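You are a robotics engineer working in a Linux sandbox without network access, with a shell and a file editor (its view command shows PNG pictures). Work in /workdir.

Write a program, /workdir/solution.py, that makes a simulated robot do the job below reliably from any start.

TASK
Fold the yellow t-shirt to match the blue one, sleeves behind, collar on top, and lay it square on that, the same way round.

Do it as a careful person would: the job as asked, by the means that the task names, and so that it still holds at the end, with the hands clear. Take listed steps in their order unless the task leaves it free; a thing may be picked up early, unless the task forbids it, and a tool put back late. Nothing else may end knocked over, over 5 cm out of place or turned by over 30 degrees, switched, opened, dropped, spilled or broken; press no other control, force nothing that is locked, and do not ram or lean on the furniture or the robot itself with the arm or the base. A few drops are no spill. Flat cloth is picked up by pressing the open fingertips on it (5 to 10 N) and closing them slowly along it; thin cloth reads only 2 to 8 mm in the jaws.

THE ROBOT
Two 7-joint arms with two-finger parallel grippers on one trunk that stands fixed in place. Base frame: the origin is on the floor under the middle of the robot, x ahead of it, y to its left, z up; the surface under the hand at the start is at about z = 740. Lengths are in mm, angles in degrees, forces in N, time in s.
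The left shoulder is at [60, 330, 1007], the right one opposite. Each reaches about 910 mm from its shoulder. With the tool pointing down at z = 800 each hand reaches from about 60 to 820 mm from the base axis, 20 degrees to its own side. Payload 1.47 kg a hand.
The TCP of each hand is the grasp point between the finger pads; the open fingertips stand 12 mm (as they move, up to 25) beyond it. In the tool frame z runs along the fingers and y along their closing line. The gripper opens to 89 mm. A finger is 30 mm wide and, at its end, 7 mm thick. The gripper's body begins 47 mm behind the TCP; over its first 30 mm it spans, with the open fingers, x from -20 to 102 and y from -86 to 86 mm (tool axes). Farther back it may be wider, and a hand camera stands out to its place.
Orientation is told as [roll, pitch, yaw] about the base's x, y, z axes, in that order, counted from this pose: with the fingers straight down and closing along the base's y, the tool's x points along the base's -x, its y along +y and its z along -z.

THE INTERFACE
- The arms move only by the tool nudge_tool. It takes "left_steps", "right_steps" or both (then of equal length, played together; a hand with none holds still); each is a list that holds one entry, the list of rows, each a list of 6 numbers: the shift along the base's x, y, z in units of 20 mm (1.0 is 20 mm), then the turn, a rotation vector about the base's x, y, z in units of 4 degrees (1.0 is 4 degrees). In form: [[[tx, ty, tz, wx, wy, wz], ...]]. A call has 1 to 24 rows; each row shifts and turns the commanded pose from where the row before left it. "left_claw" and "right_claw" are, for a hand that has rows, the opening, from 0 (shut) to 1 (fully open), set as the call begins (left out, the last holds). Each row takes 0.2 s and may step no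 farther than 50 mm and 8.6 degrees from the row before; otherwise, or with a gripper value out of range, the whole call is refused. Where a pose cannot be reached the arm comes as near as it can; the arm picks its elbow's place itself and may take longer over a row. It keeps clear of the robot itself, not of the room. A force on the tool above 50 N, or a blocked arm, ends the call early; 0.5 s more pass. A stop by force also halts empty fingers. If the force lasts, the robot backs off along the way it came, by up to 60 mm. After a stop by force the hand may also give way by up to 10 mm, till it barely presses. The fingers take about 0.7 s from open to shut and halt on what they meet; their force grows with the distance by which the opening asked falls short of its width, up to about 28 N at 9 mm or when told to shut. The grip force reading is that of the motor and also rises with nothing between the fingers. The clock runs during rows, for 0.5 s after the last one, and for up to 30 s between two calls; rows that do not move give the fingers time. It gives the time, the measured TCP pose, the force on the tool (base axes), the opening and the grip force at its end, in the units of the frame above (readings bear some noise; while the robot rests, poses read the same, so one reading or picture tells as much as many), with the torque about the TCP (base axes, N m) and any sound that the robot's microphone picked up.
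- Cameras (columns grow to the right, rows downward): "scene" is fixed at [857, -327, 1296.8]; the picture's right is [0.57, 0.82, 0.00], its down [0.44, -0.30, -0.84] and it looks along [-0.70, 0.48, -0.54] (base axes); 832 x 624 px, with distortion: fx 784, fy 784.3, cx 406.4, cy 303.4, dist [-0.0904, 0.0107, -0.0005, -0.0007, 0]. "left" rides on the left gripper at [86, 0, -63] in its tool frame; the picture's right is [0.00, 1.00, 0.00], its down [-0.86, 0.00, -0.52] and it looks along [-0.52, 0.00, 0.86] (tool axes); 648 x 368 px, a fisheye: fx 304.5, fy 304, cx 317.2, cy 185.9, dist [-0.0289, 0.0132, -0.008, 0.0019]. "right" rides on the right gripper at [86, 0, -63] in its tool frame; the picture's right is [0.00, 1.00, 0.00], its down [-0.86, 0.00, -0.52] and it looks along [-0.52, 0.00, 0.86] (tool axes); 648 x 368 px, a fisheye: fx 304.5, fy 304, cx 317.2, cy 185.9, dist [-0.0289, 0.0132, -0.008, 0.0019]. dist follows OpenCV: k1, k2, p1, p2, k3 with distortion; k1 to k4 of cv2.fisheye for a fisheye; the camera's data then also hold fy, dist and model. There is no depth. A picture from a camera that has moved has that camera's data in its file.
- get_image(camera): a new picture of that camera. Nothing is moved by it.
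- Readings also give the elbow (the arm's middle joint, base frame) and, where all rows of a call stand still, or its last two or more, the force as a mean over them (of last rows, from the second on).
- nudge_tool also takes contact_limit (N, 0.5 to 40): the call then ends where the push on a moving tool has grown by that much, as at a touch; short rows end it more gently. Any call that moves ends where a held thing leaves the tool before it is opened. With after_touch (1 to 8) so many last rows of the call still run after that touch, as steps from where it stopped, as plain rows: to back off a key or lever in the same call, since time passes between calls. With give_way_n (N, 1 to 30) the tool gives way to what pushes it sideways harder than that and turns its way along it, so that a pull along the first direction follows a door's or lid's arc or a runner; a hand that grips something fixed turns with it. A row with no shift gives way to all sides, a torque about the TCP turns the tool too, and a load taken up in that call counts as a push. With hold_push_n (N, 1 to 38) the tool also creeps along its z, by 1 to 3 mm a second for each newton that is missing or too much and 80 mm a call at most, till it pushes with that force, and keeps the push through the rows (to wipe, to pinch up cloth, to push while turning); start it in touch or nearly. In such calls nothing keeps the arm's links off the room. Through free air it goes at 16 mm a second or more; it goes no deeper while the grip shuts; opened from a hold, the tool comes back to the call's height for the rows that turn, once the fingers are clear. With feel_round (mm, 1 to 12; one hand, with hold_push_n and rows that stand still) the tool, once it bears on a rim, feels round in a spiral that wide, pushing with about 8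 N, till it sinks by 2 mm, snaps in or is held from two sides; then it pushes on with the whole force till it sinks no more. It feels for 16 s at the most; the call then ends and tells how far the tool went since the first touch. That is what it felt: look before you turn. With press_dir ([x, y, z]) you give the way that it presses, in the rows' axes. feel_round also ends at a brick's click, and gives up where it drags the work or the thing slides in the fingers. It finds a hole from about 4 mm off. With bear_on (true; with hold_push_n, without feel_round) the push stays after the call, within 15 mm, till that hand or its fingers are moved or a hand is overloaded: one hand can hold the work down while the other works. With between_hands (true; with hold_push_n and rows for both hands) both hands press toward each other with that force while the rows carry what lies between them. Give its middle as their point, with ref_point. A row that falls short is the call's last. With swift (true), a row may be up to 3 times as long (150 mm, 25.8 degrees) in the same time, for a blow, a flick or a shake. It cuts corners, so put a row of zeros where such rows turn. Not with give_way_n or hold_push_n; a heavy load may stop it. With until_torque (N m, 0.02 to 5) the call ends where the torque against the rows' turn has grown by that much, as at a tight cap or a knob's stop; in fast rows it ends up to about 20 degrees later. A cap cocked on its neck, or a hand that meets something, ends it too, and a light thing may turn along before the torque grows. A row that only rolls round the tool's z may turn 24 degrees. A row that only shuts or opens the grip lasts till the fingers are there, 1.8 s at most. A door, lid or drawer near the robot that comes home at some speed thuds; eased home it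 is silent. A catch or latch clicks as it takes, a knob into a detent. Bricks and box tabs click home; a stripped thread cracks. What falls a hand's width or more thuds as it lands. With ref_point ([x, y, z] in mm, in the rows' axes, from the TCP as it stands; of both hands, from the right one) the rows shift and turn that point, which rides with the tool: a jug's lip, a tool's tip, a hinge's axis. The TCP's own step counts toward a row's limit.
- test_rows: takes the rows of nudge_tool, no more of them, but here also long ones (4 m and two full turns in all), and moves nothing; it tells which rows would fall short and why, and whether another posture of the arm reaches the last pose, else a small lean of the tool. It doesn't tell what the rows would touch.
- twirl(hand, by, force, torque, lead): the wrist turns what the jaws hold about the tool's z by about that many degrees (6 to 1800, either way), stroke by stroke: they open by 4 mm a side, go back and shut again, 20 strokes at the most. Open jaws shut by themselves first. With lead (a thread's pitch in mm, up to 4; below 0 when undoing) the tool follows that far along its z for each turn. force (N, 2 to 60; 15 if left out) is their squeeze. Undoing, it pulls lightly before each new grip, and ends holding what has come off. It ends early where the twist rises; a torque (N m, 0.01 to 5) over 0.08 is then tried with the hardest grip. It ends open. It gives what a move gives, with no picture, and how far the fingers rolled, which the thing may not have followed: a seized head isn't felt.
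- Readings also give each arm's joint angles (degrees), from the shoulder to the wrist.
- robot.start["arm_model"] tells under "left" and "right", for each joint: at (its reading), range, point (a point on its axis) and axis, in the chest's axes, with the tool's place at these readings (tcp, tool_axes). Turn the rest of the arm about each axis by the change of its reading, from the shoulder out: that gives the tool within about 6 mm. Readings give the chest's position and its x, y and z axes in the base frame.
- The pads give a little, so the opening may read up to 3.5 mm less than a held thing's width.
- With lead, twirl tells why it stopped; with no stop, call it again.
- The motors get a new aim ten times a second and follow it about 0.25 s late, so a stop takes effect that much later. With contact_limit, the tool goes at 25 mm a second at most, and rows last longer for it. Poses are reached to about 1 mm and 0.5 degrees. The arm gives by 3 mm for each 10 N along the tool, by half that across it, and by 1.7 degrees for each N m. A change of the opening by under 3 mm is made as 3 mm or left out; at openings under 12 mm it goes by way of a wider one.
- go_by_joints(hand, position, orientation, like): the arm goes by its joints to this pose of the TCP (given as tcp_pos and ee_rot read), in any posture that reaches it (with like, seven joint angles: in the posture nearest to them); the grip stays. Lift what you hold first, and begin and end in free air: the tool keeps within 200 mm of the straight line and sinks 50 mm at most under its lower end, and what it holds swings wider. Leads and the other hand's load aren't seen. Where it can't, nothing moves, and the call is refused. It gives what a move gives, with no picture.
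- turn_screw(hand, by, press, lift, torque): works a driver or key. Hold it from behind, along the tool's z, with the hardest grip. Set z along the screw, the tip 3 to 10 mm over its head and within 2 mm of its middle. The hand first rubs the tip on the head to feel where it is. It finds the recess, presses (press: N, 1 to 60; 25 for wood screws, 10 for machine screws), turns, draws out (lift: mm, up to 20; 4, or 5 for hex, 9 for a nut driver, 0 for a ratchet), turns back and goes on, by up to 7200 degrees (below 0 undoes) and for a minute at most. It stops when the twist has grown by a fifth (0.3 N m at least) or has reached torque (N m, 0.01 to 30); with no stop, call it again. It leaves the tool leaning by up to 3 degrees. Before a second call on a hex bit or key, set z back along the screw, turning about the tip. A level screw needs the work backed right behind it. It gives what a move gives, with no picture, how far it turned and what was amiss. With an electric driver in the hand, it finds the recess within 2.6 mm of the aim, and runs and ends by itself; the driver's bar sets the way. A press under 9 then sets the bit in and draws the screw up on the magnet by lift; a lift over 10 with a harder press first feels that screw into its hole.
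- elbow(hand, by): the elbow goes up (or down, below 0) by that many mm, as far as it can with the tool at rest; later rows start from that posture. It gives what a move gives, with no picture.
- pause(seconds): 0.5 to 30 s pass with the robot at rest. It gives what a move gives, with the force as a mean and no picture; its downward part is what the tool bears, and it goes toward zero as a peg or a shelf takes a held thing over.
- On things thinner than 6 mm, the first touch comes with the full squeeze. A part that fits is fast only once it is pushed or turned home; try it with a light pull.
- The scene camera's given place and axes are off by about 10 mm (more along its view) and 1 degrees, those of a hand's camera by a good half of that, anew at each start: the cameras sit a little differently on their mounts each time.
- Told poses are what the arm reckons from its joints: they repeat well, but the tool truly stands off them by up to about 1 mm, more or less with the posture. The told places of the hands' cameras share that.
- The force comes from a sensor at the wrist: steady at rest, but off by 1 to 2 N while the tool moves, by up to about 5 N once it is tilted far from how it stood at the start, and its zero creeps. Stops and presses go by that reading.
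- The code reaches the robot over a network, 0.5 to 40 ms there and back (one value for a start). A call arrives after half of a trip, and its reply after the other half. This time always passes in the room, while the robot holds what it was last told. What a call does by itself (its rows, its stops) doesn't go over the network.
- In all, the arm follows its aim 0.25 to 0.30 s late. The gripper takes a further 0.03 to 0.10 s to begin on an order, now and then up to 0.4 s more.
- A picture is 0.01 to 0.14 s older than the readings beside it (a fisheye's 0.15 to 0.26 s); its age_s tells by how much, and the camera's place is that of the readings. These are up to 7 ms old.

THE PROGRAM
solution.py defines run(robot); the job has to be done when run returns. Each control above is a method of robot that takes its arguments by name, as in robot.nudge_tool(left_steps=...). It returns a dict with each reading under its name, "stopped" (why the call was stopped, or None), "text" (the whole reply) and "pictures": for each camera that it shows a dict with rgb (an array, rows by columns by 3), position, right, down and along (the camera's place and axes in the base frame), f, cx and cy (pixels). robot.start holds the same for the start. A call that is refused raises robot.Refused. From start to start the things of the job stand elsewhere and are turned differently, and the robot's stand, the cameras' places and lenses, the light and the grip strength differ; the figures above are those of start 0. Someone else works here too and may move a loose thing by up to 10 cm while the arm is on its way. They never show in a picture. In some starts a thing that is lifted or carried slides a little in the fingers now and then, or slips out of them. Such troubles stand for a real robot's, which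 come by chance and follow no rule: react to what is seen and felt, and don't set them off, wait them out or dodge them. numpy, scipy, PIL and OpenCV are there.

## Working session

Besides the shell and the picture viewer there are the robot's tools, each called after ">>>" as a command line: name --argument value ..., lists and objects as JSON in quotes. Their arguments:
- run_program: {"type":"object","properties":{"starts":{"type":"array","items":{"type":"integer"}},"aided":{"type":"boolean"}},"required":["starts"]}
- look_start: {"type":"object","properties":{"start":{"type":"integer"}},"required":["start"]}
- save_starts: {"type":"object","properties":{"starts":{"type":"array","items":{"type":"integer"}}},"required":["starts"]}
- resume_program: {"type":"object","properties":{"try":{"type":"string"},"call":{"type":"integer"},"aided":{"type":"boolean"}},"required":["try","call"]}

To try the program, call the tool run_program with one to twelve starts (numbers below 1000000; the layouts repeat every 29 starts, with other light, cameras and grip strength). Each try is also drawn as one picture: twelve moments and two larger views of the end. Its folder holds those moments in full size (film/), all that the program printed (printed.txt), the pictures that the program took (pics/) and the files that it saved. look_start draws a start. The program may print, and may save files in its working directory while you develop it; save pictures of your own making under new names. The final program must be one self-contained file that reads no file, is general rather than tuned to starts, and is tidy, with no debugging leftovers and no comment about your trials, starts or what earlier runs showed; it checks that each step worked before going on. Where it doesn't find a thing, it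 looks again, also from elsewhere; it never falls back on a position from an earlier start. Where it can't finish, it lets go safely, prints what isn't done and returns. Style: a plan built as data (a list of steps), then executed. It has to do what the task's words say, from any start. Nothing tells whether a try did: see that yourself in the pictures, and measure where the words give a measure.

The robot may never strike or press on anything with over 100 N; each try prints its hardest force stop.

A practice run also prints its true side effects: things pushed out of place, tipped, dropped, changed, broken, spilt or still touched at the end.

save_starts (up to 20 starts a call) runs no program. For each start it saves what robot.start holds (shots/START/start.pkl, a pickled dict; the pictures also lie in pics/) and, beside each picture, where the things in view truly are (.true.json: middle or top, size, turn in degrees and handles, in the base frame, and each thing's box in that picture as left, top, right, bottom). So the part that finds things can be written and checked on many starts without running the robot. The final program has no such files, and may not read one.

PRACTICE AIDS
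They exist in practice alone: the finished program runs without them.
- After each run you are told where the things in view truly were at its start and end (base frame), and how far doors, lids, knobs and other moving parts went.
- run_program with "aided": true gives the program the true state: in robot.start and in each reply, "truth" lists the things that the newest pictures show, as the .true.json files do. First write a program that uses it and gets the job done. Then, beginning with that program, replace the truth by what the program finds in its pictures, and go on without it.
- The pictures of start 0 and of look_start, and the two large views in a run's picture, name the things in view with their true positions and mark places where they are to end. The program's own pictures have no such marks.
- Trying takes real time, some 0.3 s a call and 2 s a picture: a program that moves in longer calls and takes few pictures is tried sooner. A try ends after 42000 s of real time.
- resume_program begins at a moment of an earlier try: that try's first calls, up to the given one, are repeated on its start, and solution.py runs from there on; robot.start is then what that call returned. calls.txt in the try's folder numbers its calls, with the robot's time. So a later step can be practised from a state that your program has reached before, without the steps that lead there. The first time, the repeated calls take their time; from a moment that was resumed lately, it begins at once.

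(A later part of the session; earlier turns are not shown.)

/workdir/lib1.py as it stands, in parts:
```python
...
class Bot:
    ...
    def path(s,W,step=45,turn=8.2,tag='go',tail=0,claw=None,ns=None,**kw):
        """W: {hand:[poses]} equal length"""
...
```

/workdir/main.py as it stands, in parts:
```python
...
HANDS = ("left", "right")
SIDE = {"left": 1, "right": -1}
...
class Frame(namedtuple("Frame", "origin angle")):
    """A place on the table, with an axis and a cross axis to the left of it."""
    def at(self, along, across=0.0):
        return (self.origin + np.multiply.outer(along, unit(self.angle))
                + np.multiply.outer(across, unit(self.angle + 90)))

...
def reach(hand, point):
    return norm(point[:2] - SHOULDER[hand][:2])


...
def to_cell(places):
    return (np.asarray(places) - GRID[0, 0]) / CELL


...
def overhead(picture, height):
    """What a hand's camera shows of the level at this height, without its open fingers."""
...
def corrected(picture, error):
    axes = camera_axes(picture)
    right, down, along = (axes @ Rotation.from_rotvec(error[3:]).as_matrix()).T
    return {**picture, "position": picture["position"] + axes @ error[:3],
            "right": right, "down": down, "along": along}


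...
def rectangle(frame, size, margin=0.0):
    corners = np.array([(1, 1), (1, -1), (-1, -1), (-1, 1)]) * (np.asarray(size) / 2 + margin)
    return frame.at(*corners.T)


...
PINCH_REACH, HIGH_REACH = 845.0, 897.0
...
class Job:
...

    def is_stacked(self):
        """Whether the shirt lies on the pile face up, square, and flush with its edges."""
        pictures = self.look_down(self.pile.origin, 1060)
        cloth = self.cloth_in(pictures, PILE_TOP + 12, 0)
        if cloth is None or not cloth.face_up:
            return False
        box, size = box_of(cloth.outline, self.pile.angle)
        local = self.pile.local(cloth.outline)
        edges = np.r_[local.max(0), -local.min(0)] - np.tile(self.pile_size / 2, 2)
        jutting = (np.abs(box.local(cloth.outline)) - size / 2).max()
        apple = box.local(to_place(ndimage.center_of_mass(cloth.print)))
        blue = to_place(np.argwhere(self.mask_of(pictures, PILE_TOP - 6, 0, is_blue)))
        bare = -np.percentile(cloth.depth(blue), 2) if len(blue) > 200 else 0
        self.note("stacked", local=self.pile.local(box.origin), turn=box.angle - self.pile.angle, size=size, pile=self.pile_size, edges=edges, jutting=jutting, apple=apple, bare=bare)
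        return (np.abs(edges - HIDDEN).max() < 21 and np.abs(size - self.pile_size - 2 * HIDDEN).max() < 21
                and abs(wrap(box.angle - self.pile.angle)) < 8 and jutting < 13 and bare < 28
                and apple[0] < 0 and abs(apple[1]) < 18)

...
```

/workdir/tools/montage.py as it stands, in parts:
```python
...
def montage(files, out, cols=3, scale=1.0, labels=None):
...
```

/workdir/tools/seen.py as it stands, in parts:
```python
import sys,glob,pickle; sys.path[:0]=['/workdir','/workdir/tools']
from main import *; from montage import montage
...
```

View /tmp/a.png

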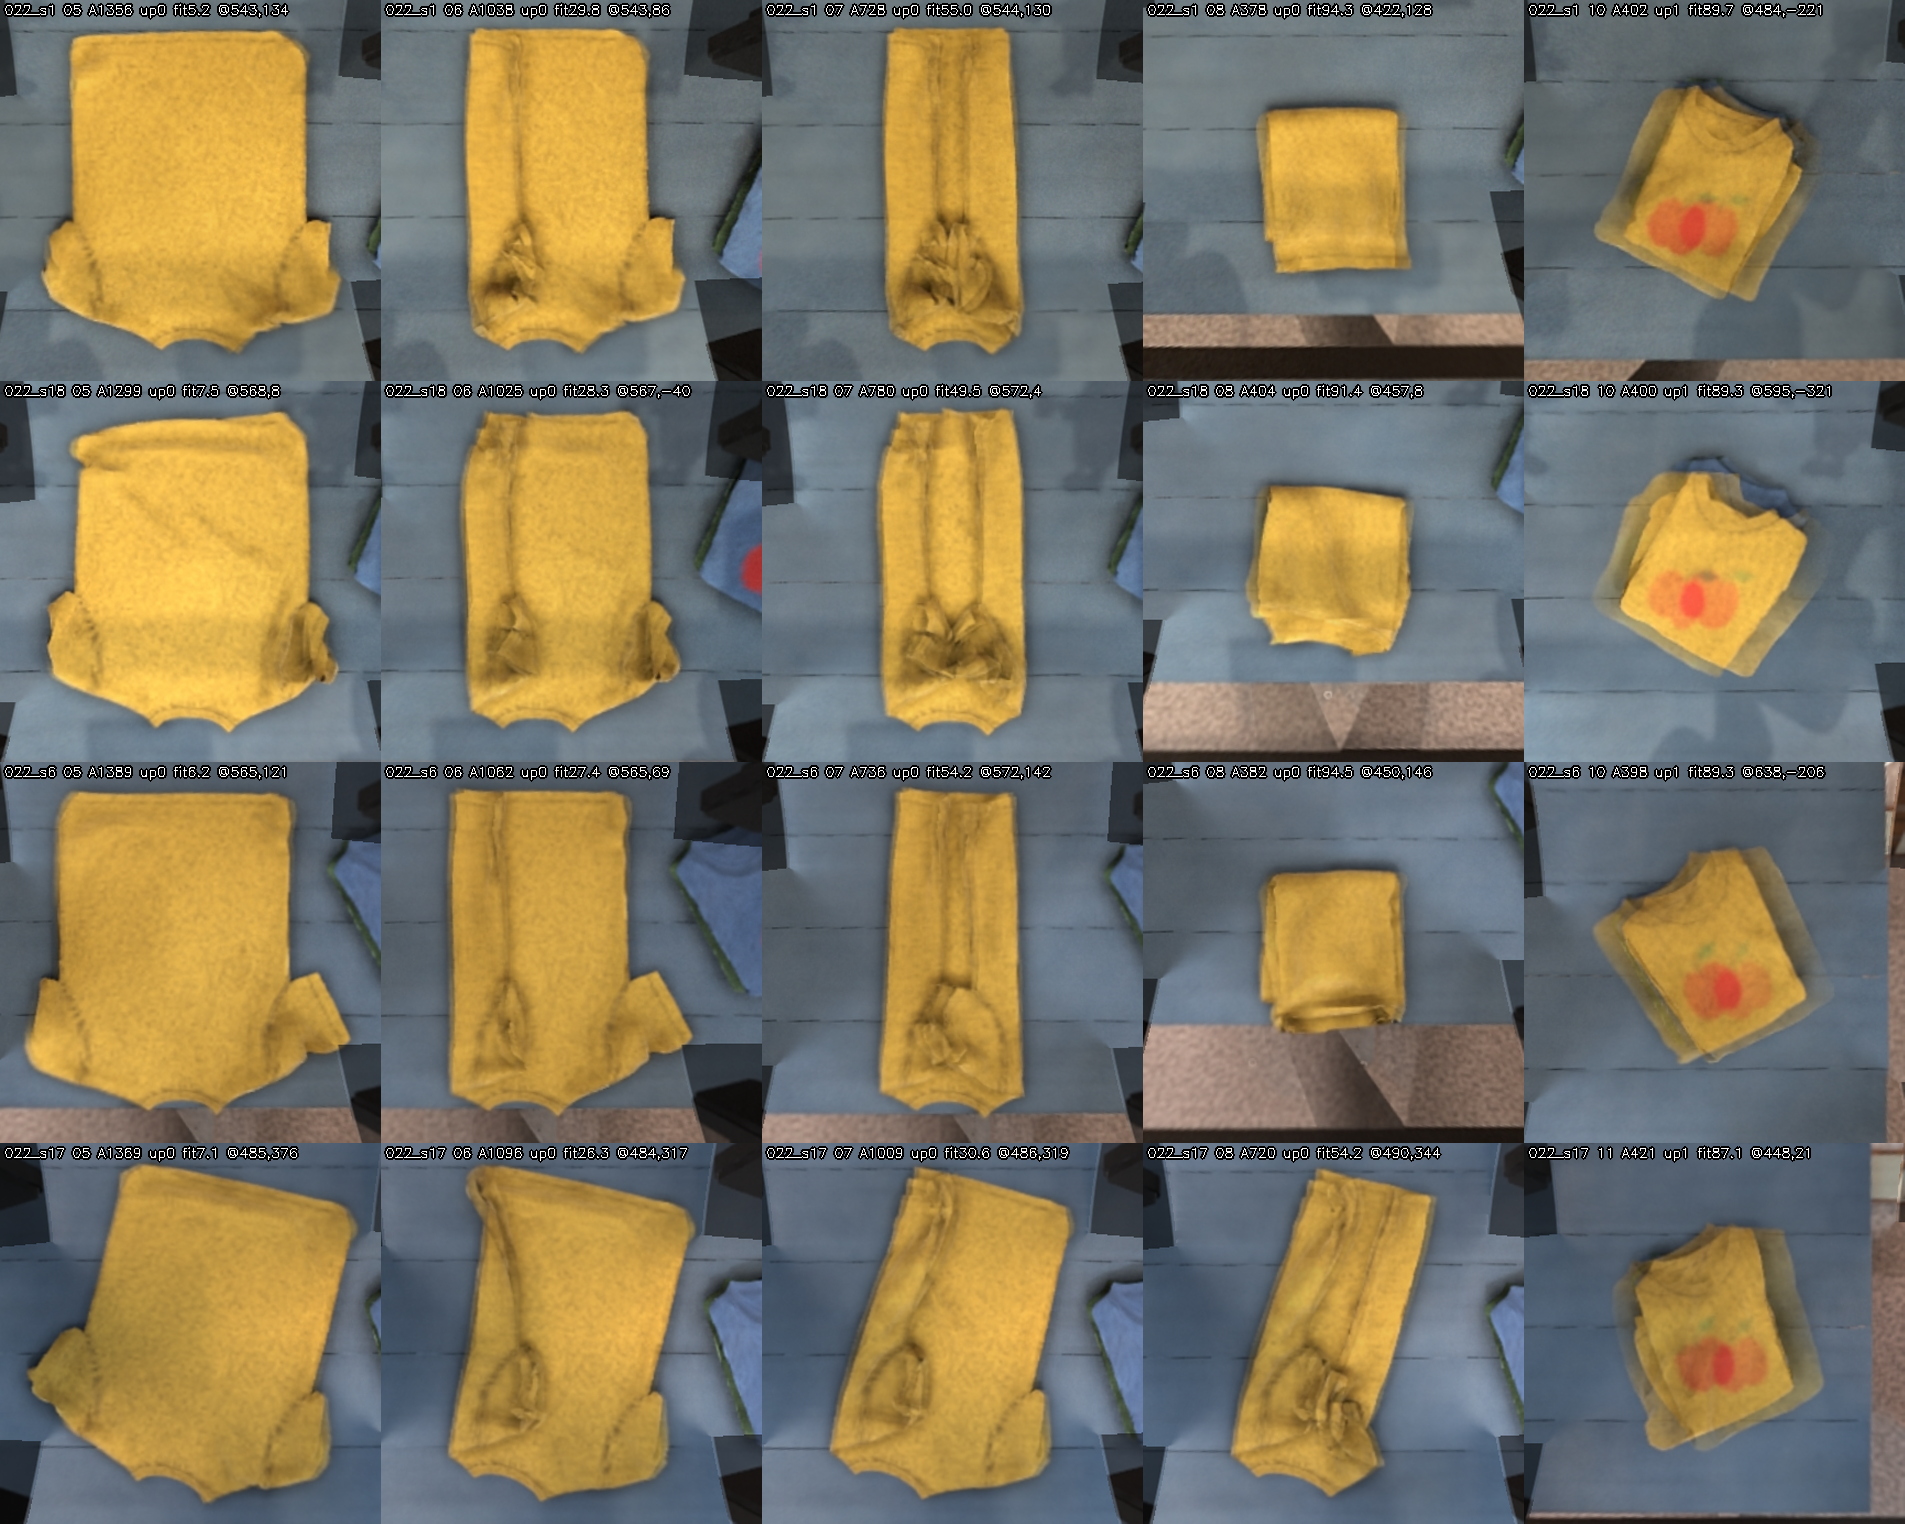

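```bash
cd /workdir && for k in 1 22 6 18; do echo == $k; grep -E "fold_hem|NOTE packet" runs/022_start$k/log.txt | sed -E 's/J[-0-9,]+//g; s/\[[ 0-9.]+\]//' | cut -c1-150 | head -9; python3 - <<E
import ast,sys; sys.path.insert(0,'/workdir')
from main import *
L=open('runs/022_start$k/log.txt').read().splitlines()
i=[n for n,l in enumerate(L) if 'fold_hem' in l]
a=[l for l in L[:i[0]] if 'TRUE' in l and 'yellow' in l][-1]; b=[l for l in L[i[-1]:] if 'TRUE' in l and 'yellow' in l][0]
for l in a,b:
    t=ast.literal_eval(l.split('TRUE ')[1]); print({k:t[k] for k in ('corners','own_corners','neck')})
E
done
```

```text
== 1
#128  fold_hem/fold_over/take/hover/move | 751 184 869 -73 10 -33 F0 w31.9  | 752 84 869 75 10 41 F-0 w31.7  
#129  fold_hem/fold_over/take/pinch/move | 752 184 761 -74 10 -34 F0 w31.9  | 753 85 763 76 10 41 F0 w31.7  
#130  fold_hem/fold_over/take/pinch/press_and_close | 751 185 752 -74 10 -34 F2 w31.9  | 752 84 754 76 10 41 F2 w31.7  
#131  fold_hem/fold_over/take/pinch/press_and_close | 752 185 752 -74 10 -34 F6 w32.4  | 752 84 754 76 10 41 F6 w31.7  
#132  fold_hem/fold_over/take/pinch/press_and_close | 751 184 752 -74 10 -34 F6 w5.5  | 753 86 754 76 10 41 F7 w5.3  
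#133  fold_hem/fold_over/move | 329 172 756 -103 -11 -39 F4 w5.3  | 336 72 756 108 -11 36 F4 w2.9  
#134  fold_hem/fold_over/release | 329 172 756 -104 -11 -39 F4 w26.9  | 336 72 756 108 -11 36 F2 w26.9  
#135  fold_hem/fold_over/release/move | 335 195 891 -103 -11 -39 F0 w27.1  | 341 52 892 108 -11 35 F-0 w26.9  
   NOTE packet frame=[422.0, 128.0]@0.2 size=[220, 177] local=[96, 3] fold=[206, 206, 205] widths=[[87, 90, 90, 87], [84, 89, 89, 86]] hem=[-9, -10, -
{'corners': [[337.0, 188.0, 745.0], [342.0, 52.0, 749.0], [763.0, 59.0, 743.0], [763.0, 207.0, 742.0]], 'own_corners': [[747.0, 157.0, 759.0], [738.0, 99.0, 753.0], [434.0, 85.0, 763.0], [447.0, 154.0, 751.0]], 'neck': [339.0, 124.0, 742.0]}
{'corners': [[316.0, 195.0, 747.0], [329.0, 37.0, 762.0], [525.0, 40.0, 761.0], [524.0, 221.0, 757.0]], 'own_corners': [[321.0, 138.0, 742.0], [334.0, 83.0, 746.0], [427.0, 87.0, 758.0], [449.0, 155.0, 751.0]], 'neck': [345.0, 130.0, 742.0]}
== 22
#128  fold_hem/fold_over/take/hover/move | 762 109 869 -71 12 -37 F0 w32.0  | 761 8 868 77 7 36 F-0 w31.7  
#129  fold_hem/fold_over/take/pinch/move | 762 108 761 -72 11 -36 F0 w32.0  | 763 8 763 78 8 37 F1 w31.7  
#130  fold_hem/fold_over/take/pinch/press_and_close | 762 108 753 -72 11 -36 F3 w32.0  | 763 8 753 78 8 37 F2 w31.7  
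#131  fold_hem/fold_over/take/pinch/press_and_close | 762 108 752 -72 11 -37 F6 w32.3  | 763 8 752 78 8 37 F5 w31.7  
#132  fold_hem/fold_over/take/pinch/press_and_close | 762 107 753 -71 11 -37 F7 w4.8  | 764 9 752 78 8 37 F7 w3.5  
#133  fold_hem/fold_over/move | 341 88 756 -103 -8 -37 F3 w4.5  | 353 -12 755 108 -12 37 F5 w3.5  
#134  fold_hem/fold_over/release | 340 88 755 -104 -9 -37 F3 w26.4  | 353 -12 756 108 -11 37 F1 w26.4  
#135  fold_hem/fold_over/release/move | 346 109 893 -104 -8 -37 F0 w26.4  | 358 -33 891 108 -12 36 F-0 w26.4  
   NOTE packet frame=[439.0, 46.0]@8.4 size=[212, 185] local=[99, 4] fold=[200, 204, 204] widths=[[90, 92, 95, 92], [93, 92, 92, 92]] hem=[-1, 8, -3]
{'corners': [[356.0, 117.0, 746.0], [359.0, -50.0, 745.0], [773.0, -11.0, 742.0], [771.0, 136.0, 746.0]], 'own_corners': [[758.0, 88.0, 755.0], [755.0, 17.0, 758.0], [439.0, -4.0, 760.0], [451.0, 24.0, 755.0]], 'neck': [353.0, 32.0, 742.0]}
{'corners': [[333.0, 110.0, 755.0], [367.0, -52.0, 742.0], [547.0, -34.0, 750.0], [527.0, 155.0, 758.0]], 'own_corners': [[337.0, 58.0, 742.0], [346.0, 3.0, 743.0], [433.0, -4.0, 752.0], [450.0, 25.0, 754.0]], 'neck': [354.0, 29.0, 742.0]}
== 6
#129  fold_hem/fold_over/take/hover/move | 782 186 869 -76 8 -34 F0 w32.0  | 779 85 875 57 18 42 F0 w32.4  
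#130  fold_hem/fold_over/take/pinch/move | 782 185 761 -76 8 -34 F0 w32.0  | 778 85 765 57 17 42 F-0 w32.4  
#131  fold_hem/fold_over/take/pinch/press_and_close | 783 186 753 -76 8 -34 F2 w32.0  | 778 85 756 57 17 42 F1 w32.4  
#132  fold_hem/fold_over/take/pinch/press_and_close | 783 185 752 -76 8 -34 F6 w32.0  | 780 85 754 57 18 42 F5 w32.4  
#133  fold_hem/fold_over/take/pinch/press_and_close | 783 185 752 -76 9 -34 F7 w3.6  | 779 86 754 57 18 42 F7 w5.2  
#134  fold_hem/fold_over/move | 358 194 755 -106 -10 -36 F3 w3.2  | 363 93 756 122 -19 32 F3 w2.4  
#135  fold_hem/fold_over/release | 358 194 755 -106 -10 -36 F1 w26.4  | 361 93 755 122 -19 32 F4 w26.4  
#136  fold_hem/fold_over/release/move | 364 214 893 -106 -10 -36 F0 w26.4  | 373 74 892 122 -19 32 F0 w26.4  
   NOTE packet frame=[451.0, 147.0]@2.9 size=[218, 187] local=[96, 4] fold=[204, 204, 205] widths=[[97, 96, 89, 85], [94, 93, 94, 94]] hem=[-4, -9, -1
{'corners': [[378.0, 47.0, 751.0], [786.0, 62.0, 753.0], [786.0, 212.0, 751.0], [382.0, 236.0, 747.0]], 'own_corners': [[782.0, 149.0, 761.0], [770.0, 108.0, 761.0], [438.0, 139.0, 770.0], [460.0, 177.0, 757.0]], 'neck': [368.0, 142.0, 742.0]}
{'corners': [[348.0, 211.0, 758.0], [359.0, 69.0, 754.0], [554.0, 55.0, 763.0], [558.0, 223.0, 759.0]], 'own_corners': [[345.0, 153.0, 740.0], [353.0, 112.0, 743.0], [434.0, 141.0, 764.0], [460.0, 178.0, 756.0]], 'neck': [373.0, 146.0, 742.0]}
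== 18
#128  fold_hem/fold_over/take/hover/move | 775 51 869 -75 9 -37 F0 w32.3  | 779 -48 868 73 10 37 F-0 w31.9  
#129  fold_hem/fold_over/take/pinch/move | 776 52 760 -76 9 -37 F0 w32.3  | 779 -49 761 73 10 37 F0 w31.9  
#130  fold_hem/fold_over/take/pinch/press_and_close | 777 52 755 -76 9 -37 F5 w32.8  | 780 -50 753 73 10 37 F2 w31.9  
#131  fold_hem/fold_over/take/pinch/press_and_close | 777 52 755 -76 9 -37 F6 w32.8  | 780 -50 752 73 10 37 F6 w31.9  
#132  fold_hem/fold_over/take/pinch/press_and_close | 778 51 755 -76 10 -37 F8 w2.0  | 779 -48 751 73 10 37 F6 w4.0  
#133  fold_hem/fold_over/move | 369 59 754 -107 -11 -36 F2 w2.0  | 362 -41 756 105 -9 37 F7 w4.0  
#134  fold_hem/fold_over/release | 368 58 754 -106 -11 -37 F0 w26.8  | 363 -41 757 105 -9 37 F0 w26.8  
#135  fold_hem/fold_over/release/move | 374 79 891 -107 -11 -36 F0 w27.3  | 365 -63 892 105 -9 37 F0 w26.8  
   NOTE packet frame=[459.0, 7.0]@-8.0 size=[219, 202] local=[103, 2] fold=[211, 211, 207] widths=[[92, 99, 102, 101], [101, 106, 99, 92]] hem=[-5, 3,
{'corners': [[374.0, 91.0, 744.0], [375.0, -87.0, 747.0], [785.0, -72.0, 747.0], [786.0, 75.0, 744.0]], 'own_corners': [[767.0, 59.0, 761.0], [771.0, -36.0, 759.0], [439.0, 0.0, 783.0], [460.0, 49.0, 764.0]], 'neck': [366.0, 6.0, 742.0]}
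{'corners': [[345.0, -63.0, 742.0], [552.0, -90.0, 762.0], [571.0, 96.0, 756.0], [362.0, 85.0, 751.0]], 'own_corners': [[393.0, 70.0, 747.0], [345.0, -28.0, 742.0], [418.0, 6.0, 761.0], [448.0, 46.0, 761.0]], 'neck': [371.0, 10.0, 742.0]}
```

```bash
cd /workdir && cat tools/cam.py | head -40; python3 - <<'E'
import sys,glob,pickle,ast; sys.path[:0]=['/workdir','/workdir/tools']
from main import *; from montage import montage
import json
def load(f):
    d=json.load(open(f[:-4]+'.json')); d={k:(np.array(v) if isinstance(v,list) else v) for k,v in d.items()}; d['rgb']=cv2.imread(f)[...,::-1].copy(); return d
ims=[]
for k in (22,6,1):
    D=f'runs/022_start{k}/'; S=pickle.load(open(sorted(glob.glob(D+'s5_*.state'))[0],'rb'))
    L=open(D+'log.txt').read().splitlines()
    b=[ast.literal_eval(l.split('TRUE ')[1]) for l in L if 'TRUE' in l and 'blue' in l][-1]; P=Frame(np.array(b['centre'][:2]),b['yaw']+90)
    for tag,h in (('stack/find_pile',774),('is_stacked',794)):
        l=[l for l in L if ' pic ' in l and tag in l][-1]; f=D+'pics/'+l.split()[-1].replace('.json','.png')
        p=load(f); hand='left' if 'left' in f else 'right'; p=corrected(p,S['errors'][hand]); v=overhead(p,h)
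        u,w=np.meshgrid(np.arange(150,-150,-.5),np.arange(150,-150,-.5),indexing='ij'); c=to_cell(P.at(u,w)).astype('f4')
        im=cv2.remap(v.rgb,c[...,1],c[...,0],cv2.INTER_CUBIC); im=np.clip(im*1.3,0,255).astype('u1')[...,::-1].copy()
        cv2.rectangle(im,(300-189,300-229),(300+189,300+229),(255,255,255),1); ims.append(im)
montage(ims[0::2]+ims[1::2],'/tmp/a.png',3,1,['blue']*3+['22','6','1'])
E
```

```text
import numpy as np, cv2, json, pickle
def project(cam, P):
    P=np.asarray(P,float)
    d=P-np.asarray(cam['position'])
    x=d@np.asarray(cam['right']); y=d@np.asarray(cam['down']); z=d@np.asarray(cam['along'])
    k=cam['dist']
    if cam['model']=='fisheye':
        r=np.hypot(x,y)+1e-9; t=np.arctan2(r,z); t2=t*t
        s=t*(1+t2*(k[0]+t2*(k[1]+t2*(k[2]+t2*k[3]))))/r
        u,v=x*s,y*s; ok=t<1.25
    else:
        zz=np.maximum(z,1e-6); a,b=x/zz,y/zz; r2=a*a+b*b
        s=1+r2*(k[0]+r2*(k[1]+r2*k[4]))
        u=a*s+2*k[2]*a*b+k[3]*(r2+2*a*a); v=b*s+k[2]*(r2+2*b*b)+2*k[3]*a*b; ok=(z>1)&(r2<1)
    return np.stack([cam['f']*u+cam['cx'],cam['fy']*v+cam['cy']],-1),ok
def ortho(cam,z=740,xr=(100,1100),yr=(-800,800),res=2.0,rgb=None):
    xs=np.arange(xr[1],xr[0],-res); ys=np.arange(yr[1],yr[0],-res)
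    X,Y=np.meshgrid(xs,ys,indexing='ij')
    uv,ok=project(cam,np.stack([X,Y,np.full_like(X,z)],-1))
    uv[~ok]=-10
    rgb=cam['rgb'] if rgb is None else rgb
    return cv2.remap(rgb,uv[...,0].astype('f4'),uv[...,1].astype('f4'),cv2.INTER_LINEAR)
def load(png):
    c=json.load(open(png[:-4]+'.json')); c['rgb']=cv2.imread(png)[...,::-1].copy(); return c
def grid(im,xr=(100,1100),yr=(-800,800),res=2.0,step=100):
    im=im.copy()
    for x in range(int(np.ceil(xr[0]/step))*step,xr[1],step):
        r=int((xr[1]-x)/res); cv2.line(im,(0,r),(8,r),(255,255,255),1); cv2.putText(im,str(x),(10,r+4),0,0.35,(255,255,255),1)
        for y in range(int(np.ceil(yr[0]/step))*step,yr[1],step):
            cv2.circle(im,(int((yr[1]-y)/res),r),1,(255,255,255),-1)
    for y in range(int(np.ceil(yr[0]/step))*step,yr[1],step):
        c=int((yr[1]-y)/res); cv2.putText(im,str(y),(c-12,im.shape[0]-4),0,0.35,(255,255,255),1)
    return im
```

View /tmp/a.png

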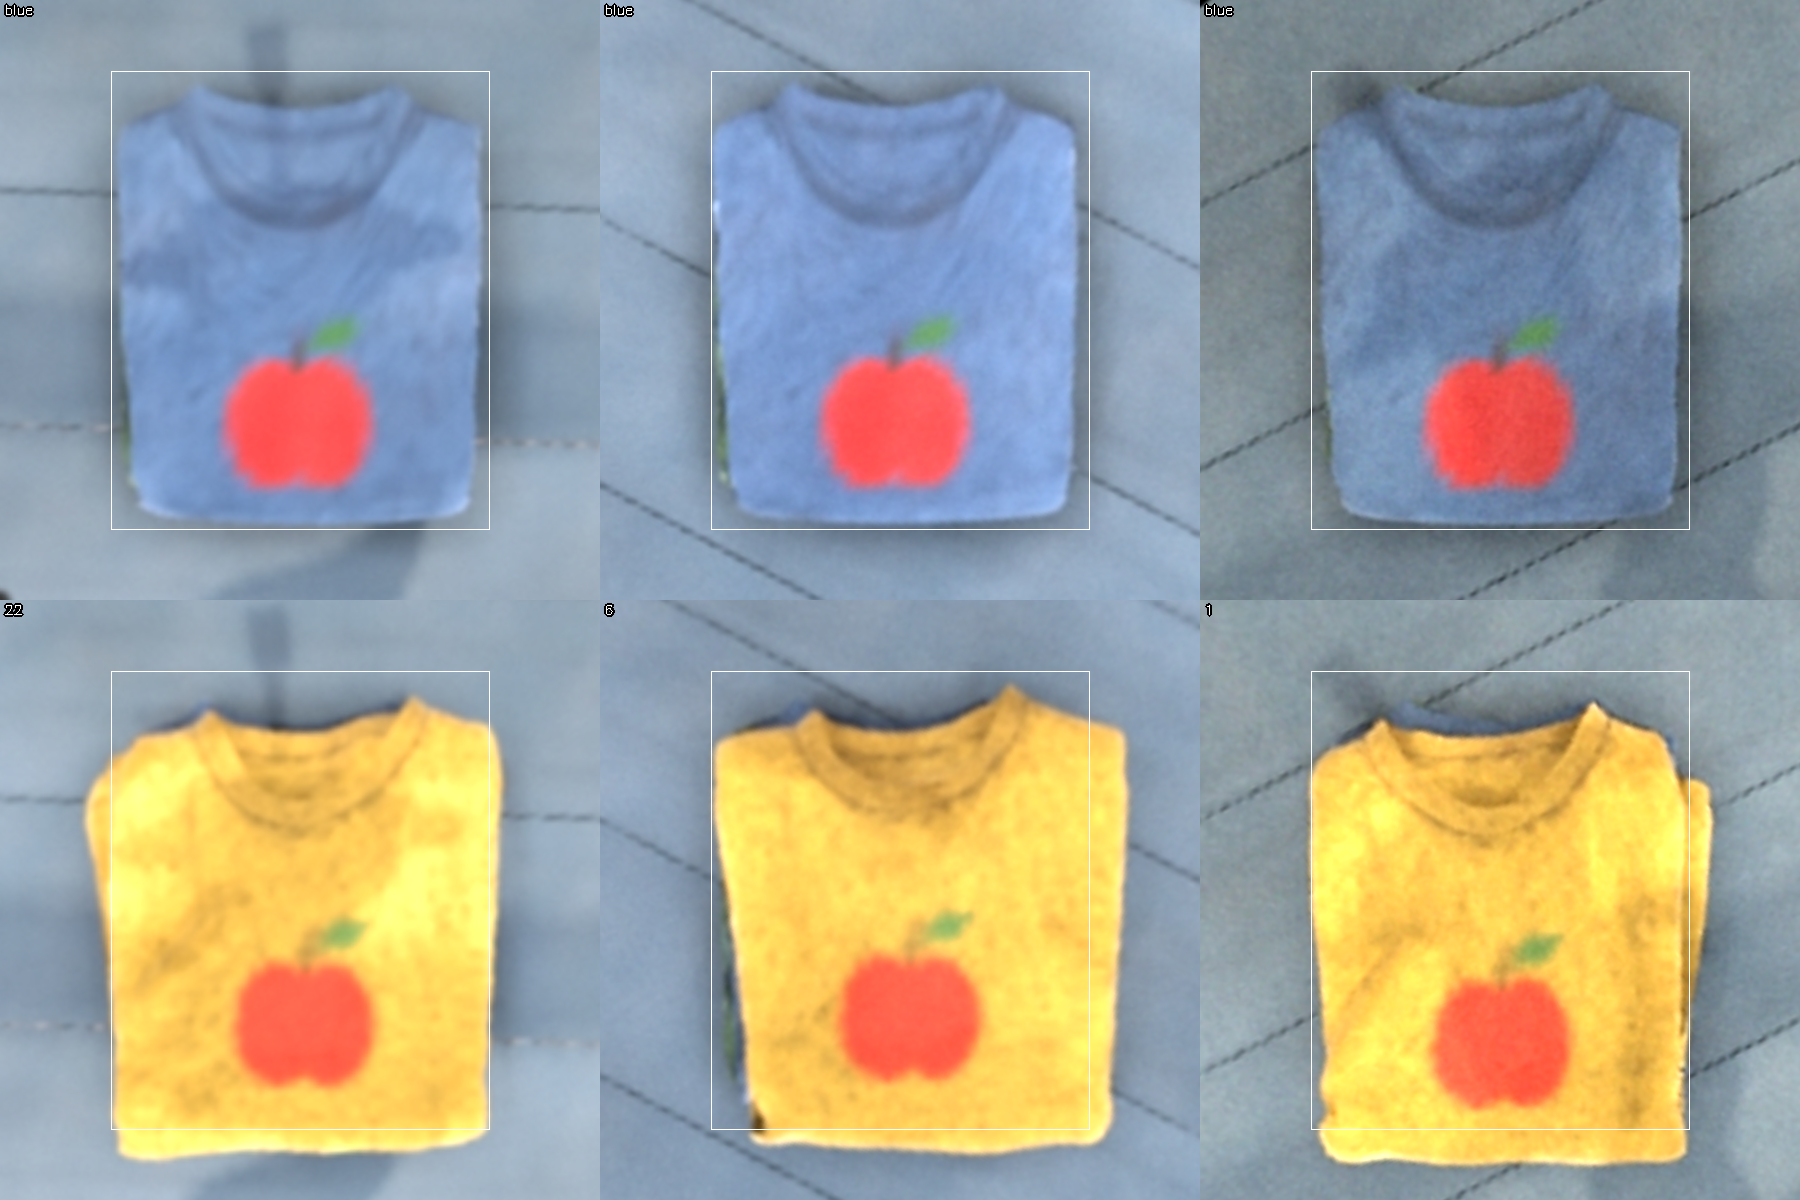

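```bash
cd /workdir && cat /tmp/wp.py; ls shots | wc -l; cat tools/t1.py
```

```text
import sys,json; sys.path[:0]=['/workdir']
from main import *
NEAR={0:300,1:249,11:251,2:352,6:349,9:251,4:349,18:301,24:300,3:350,7:350,15:350,16:350,17:200}
LEFT={0:485,1:483,11:482,2:633,6:533,9:482,4:730,18:381,24:384}
for n in range(29):
    T=[t for f in('right','scene','left') for t in json.load(open(f'/workdir/shots/{n}/pics/000_{f}.true.json'))['things']]
    b=[t for t in T if 'blue' in t['name']][0]
    j=Job.__new__(Job); j.pile=Frame(np.array(b['centre'][:2]),b['yaw']+90); j.pile_size=np.array([219,179.]); j.near=NEAR.get(n,270); j.left=LEFT.get(n,b['centre'][1]+720)
    w=j.work_place(); print(n,j.near,b['centre'][:2],w.origin,w.angle,'sleeve',round(reach('right',w.at(120,190))),'hemR',round(reach('right',w.at(418,-50))),'hemL',round(reach('left',w.at(418,50))))
32
import sys; sys.path[:0]=['/workdir','/workdir/tools']
from fake import *; from dev import *
for n in map(int,sys.argv[1:]):
    enter(n); r=Fake(n); j=Dev(r); t=time.time()
    j.look_round(); print(n,'table',round(j.near),'pile',np.round(j.pile.origin),round(j.pile.angle),'work',j.work,round(time.time()-t))
    j.spread(); j.is_spread()
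    r.cloth=j.work.moved(440,0,180).at(*SHIRT.T); j.survey(j.work.at(200)); assert not j.is_spread(); j.spread()
    r.cloth=Frame(np.mean(j.laid,0)+[0,415],-90).at(*(SHIRT*[1,min(1,(norm(j.laid[0]-j.laid[1])+20)/HEM)]).T); j.survey(j.work.at(200)); j.spread(); assert j.lays==1
    S=SHIRT.copy(); r.cloth=j.work.at(*S.T); j.survey(j.work.at(200)); assert j.is_spread()
    j.fold_side(1); S[:,1]=np.minimum(S[:,1],j.half_widths(S[:,0])); r.cloth=j.work.at(*S.T); j.survey(j.work.at(200)); assert j.is_folded(1)
    j.fold_side(-1,1); S[:,1]=np.maximum(S[:,1],-j.half_widths(S[:,0])); r.cloth=j.work.at(*S.T); j.survey(j.work.at(200)); assert j.is_folded(-1,1)
    j.fold_hem(); r.cloth=rectangle(j.work.moved(88),(215,180)); j.survey(j.work.at(200)); assert j.is_packet()
    j.stack(); r.cloth=rectangle(r.pile,(224,184)); r.apple=r.pile.moved(-50); j.survey(j.work.at(200)); print(j.is_stacked())
    print(round(time.time()-t),*[l[:40]+l[l.index('BAD'):] for l in open('log.txt') if 'BAD' in l])
```

```bash
cd /workdir && cat > /tmp/far.py <<'E'
import sys,json; sys.path[:0]=['/workdir']
from main import *
for n in range(29):
    T=[t for f in('right','scene','left') for t in json.load(open(f'/workdir/shots/{n}/pics/000_{f}.true.json'))['things']]
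    b=[t for t in T if 'blue' in t['name']][0]; P=Frame(np.array(b['centre'][:2]),b['yaw']+90)
    far=max(a for a in range(-50,200,3) if a==-50 or max(reach(h,P.at(a,54*SIDE[h])) for h in HANDS)<HIGH_REACH)
    print(n,b['centre'][:2],P.angle,'far',far,end=' | ')
E
python3 /tmp/far.py; cat runs/022_start18/calls.txt | tail -50 | head -24 | cut -c1-120
```

```text
0 [552.0, -238.0] -26.0 far 172 | 1 [508.0, -228.0] -27.0 far 199 | 2 [584.0, -102.0] 0.0 far 199 | 3 [533.0, -388.0] -10.0 far 100 | 4 [570.0, 16.0] -28.0 far 199 | 5 [463.0, -223.0] -8.0 far 199 | 6 [638.0, -192.0] 28.0 far 199 | 7 [589.0, -148.0] 30.0 far 199 | 8 [494.0, -379.0] 3.0 far 190 | 9 [465.0, -253.0] -8.0 far 199 | 10 [559.0, -288.0] -5.0 far 181 | 11 [463.0, -257.0] -20.0 far 199 | 12 [446.0, -332.0] -15.0 far 199 | 13 [544.0, -167.0] -21.0 far 199 | 14 [471.0, -257.0] 0.0 far 199 | 15 [571.0, -155.0] 18.0 far 199 | 16 [598.0, -318.0] -2.0 far 127 | 17 [461.0, 20.0] 17.0 far 199 | 18 [619.0, -328.0] -26.0 far 55 | 19 [476.0, -143.0] 11.0 far 199 | 20 [434.0, -356.0] -24.0 far 169 | 21 [488.0, -273.0] -6.0 far 199 | 22 [495.0, -266.0] 2.0 far 199 | 23 [421.0, -223.0] 6.0 far 199 | 24 [546.0, -421.0] -10.0 far 55 | 25 [450.0, -257.0] 2.0 far 199 | 26 [539.0, -267.0] -10.0 far 199 | 27 [489.0, -380.0] 10.0 far 199 | 28 [528.0, -285.0] -32.0 far 145 | 132 279.2 s nudge_tool
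133 284.0 s nudge_tool
134 285.8 s nudge_tool
135 287.6 s nudge_tool
136 291.0 s go_by_joints
137 294.2 s go_by_joints
138 298.4 s nudge_tool
139 298.4 s get_image
140 298.5 s get_image
141 301.0 s go_by_joints
142 303.6 s go_by_joints
143 306.2 s nudge_tool
144 306.2 s get_image
145 306.9 s go_by_joints
146 308.6 s go_by_joints
147 313.6 s nudge_tool
148 314.8 s nudge_tool
149 315.9 s nudge_tool
150 317.7 s nudge_tool
151 320.6 s nudge_tool
152 320.6 s get_image
153 323.6 s nudge_tool
154 323.6 s get_image
155 325.0 s nudge_tool
```

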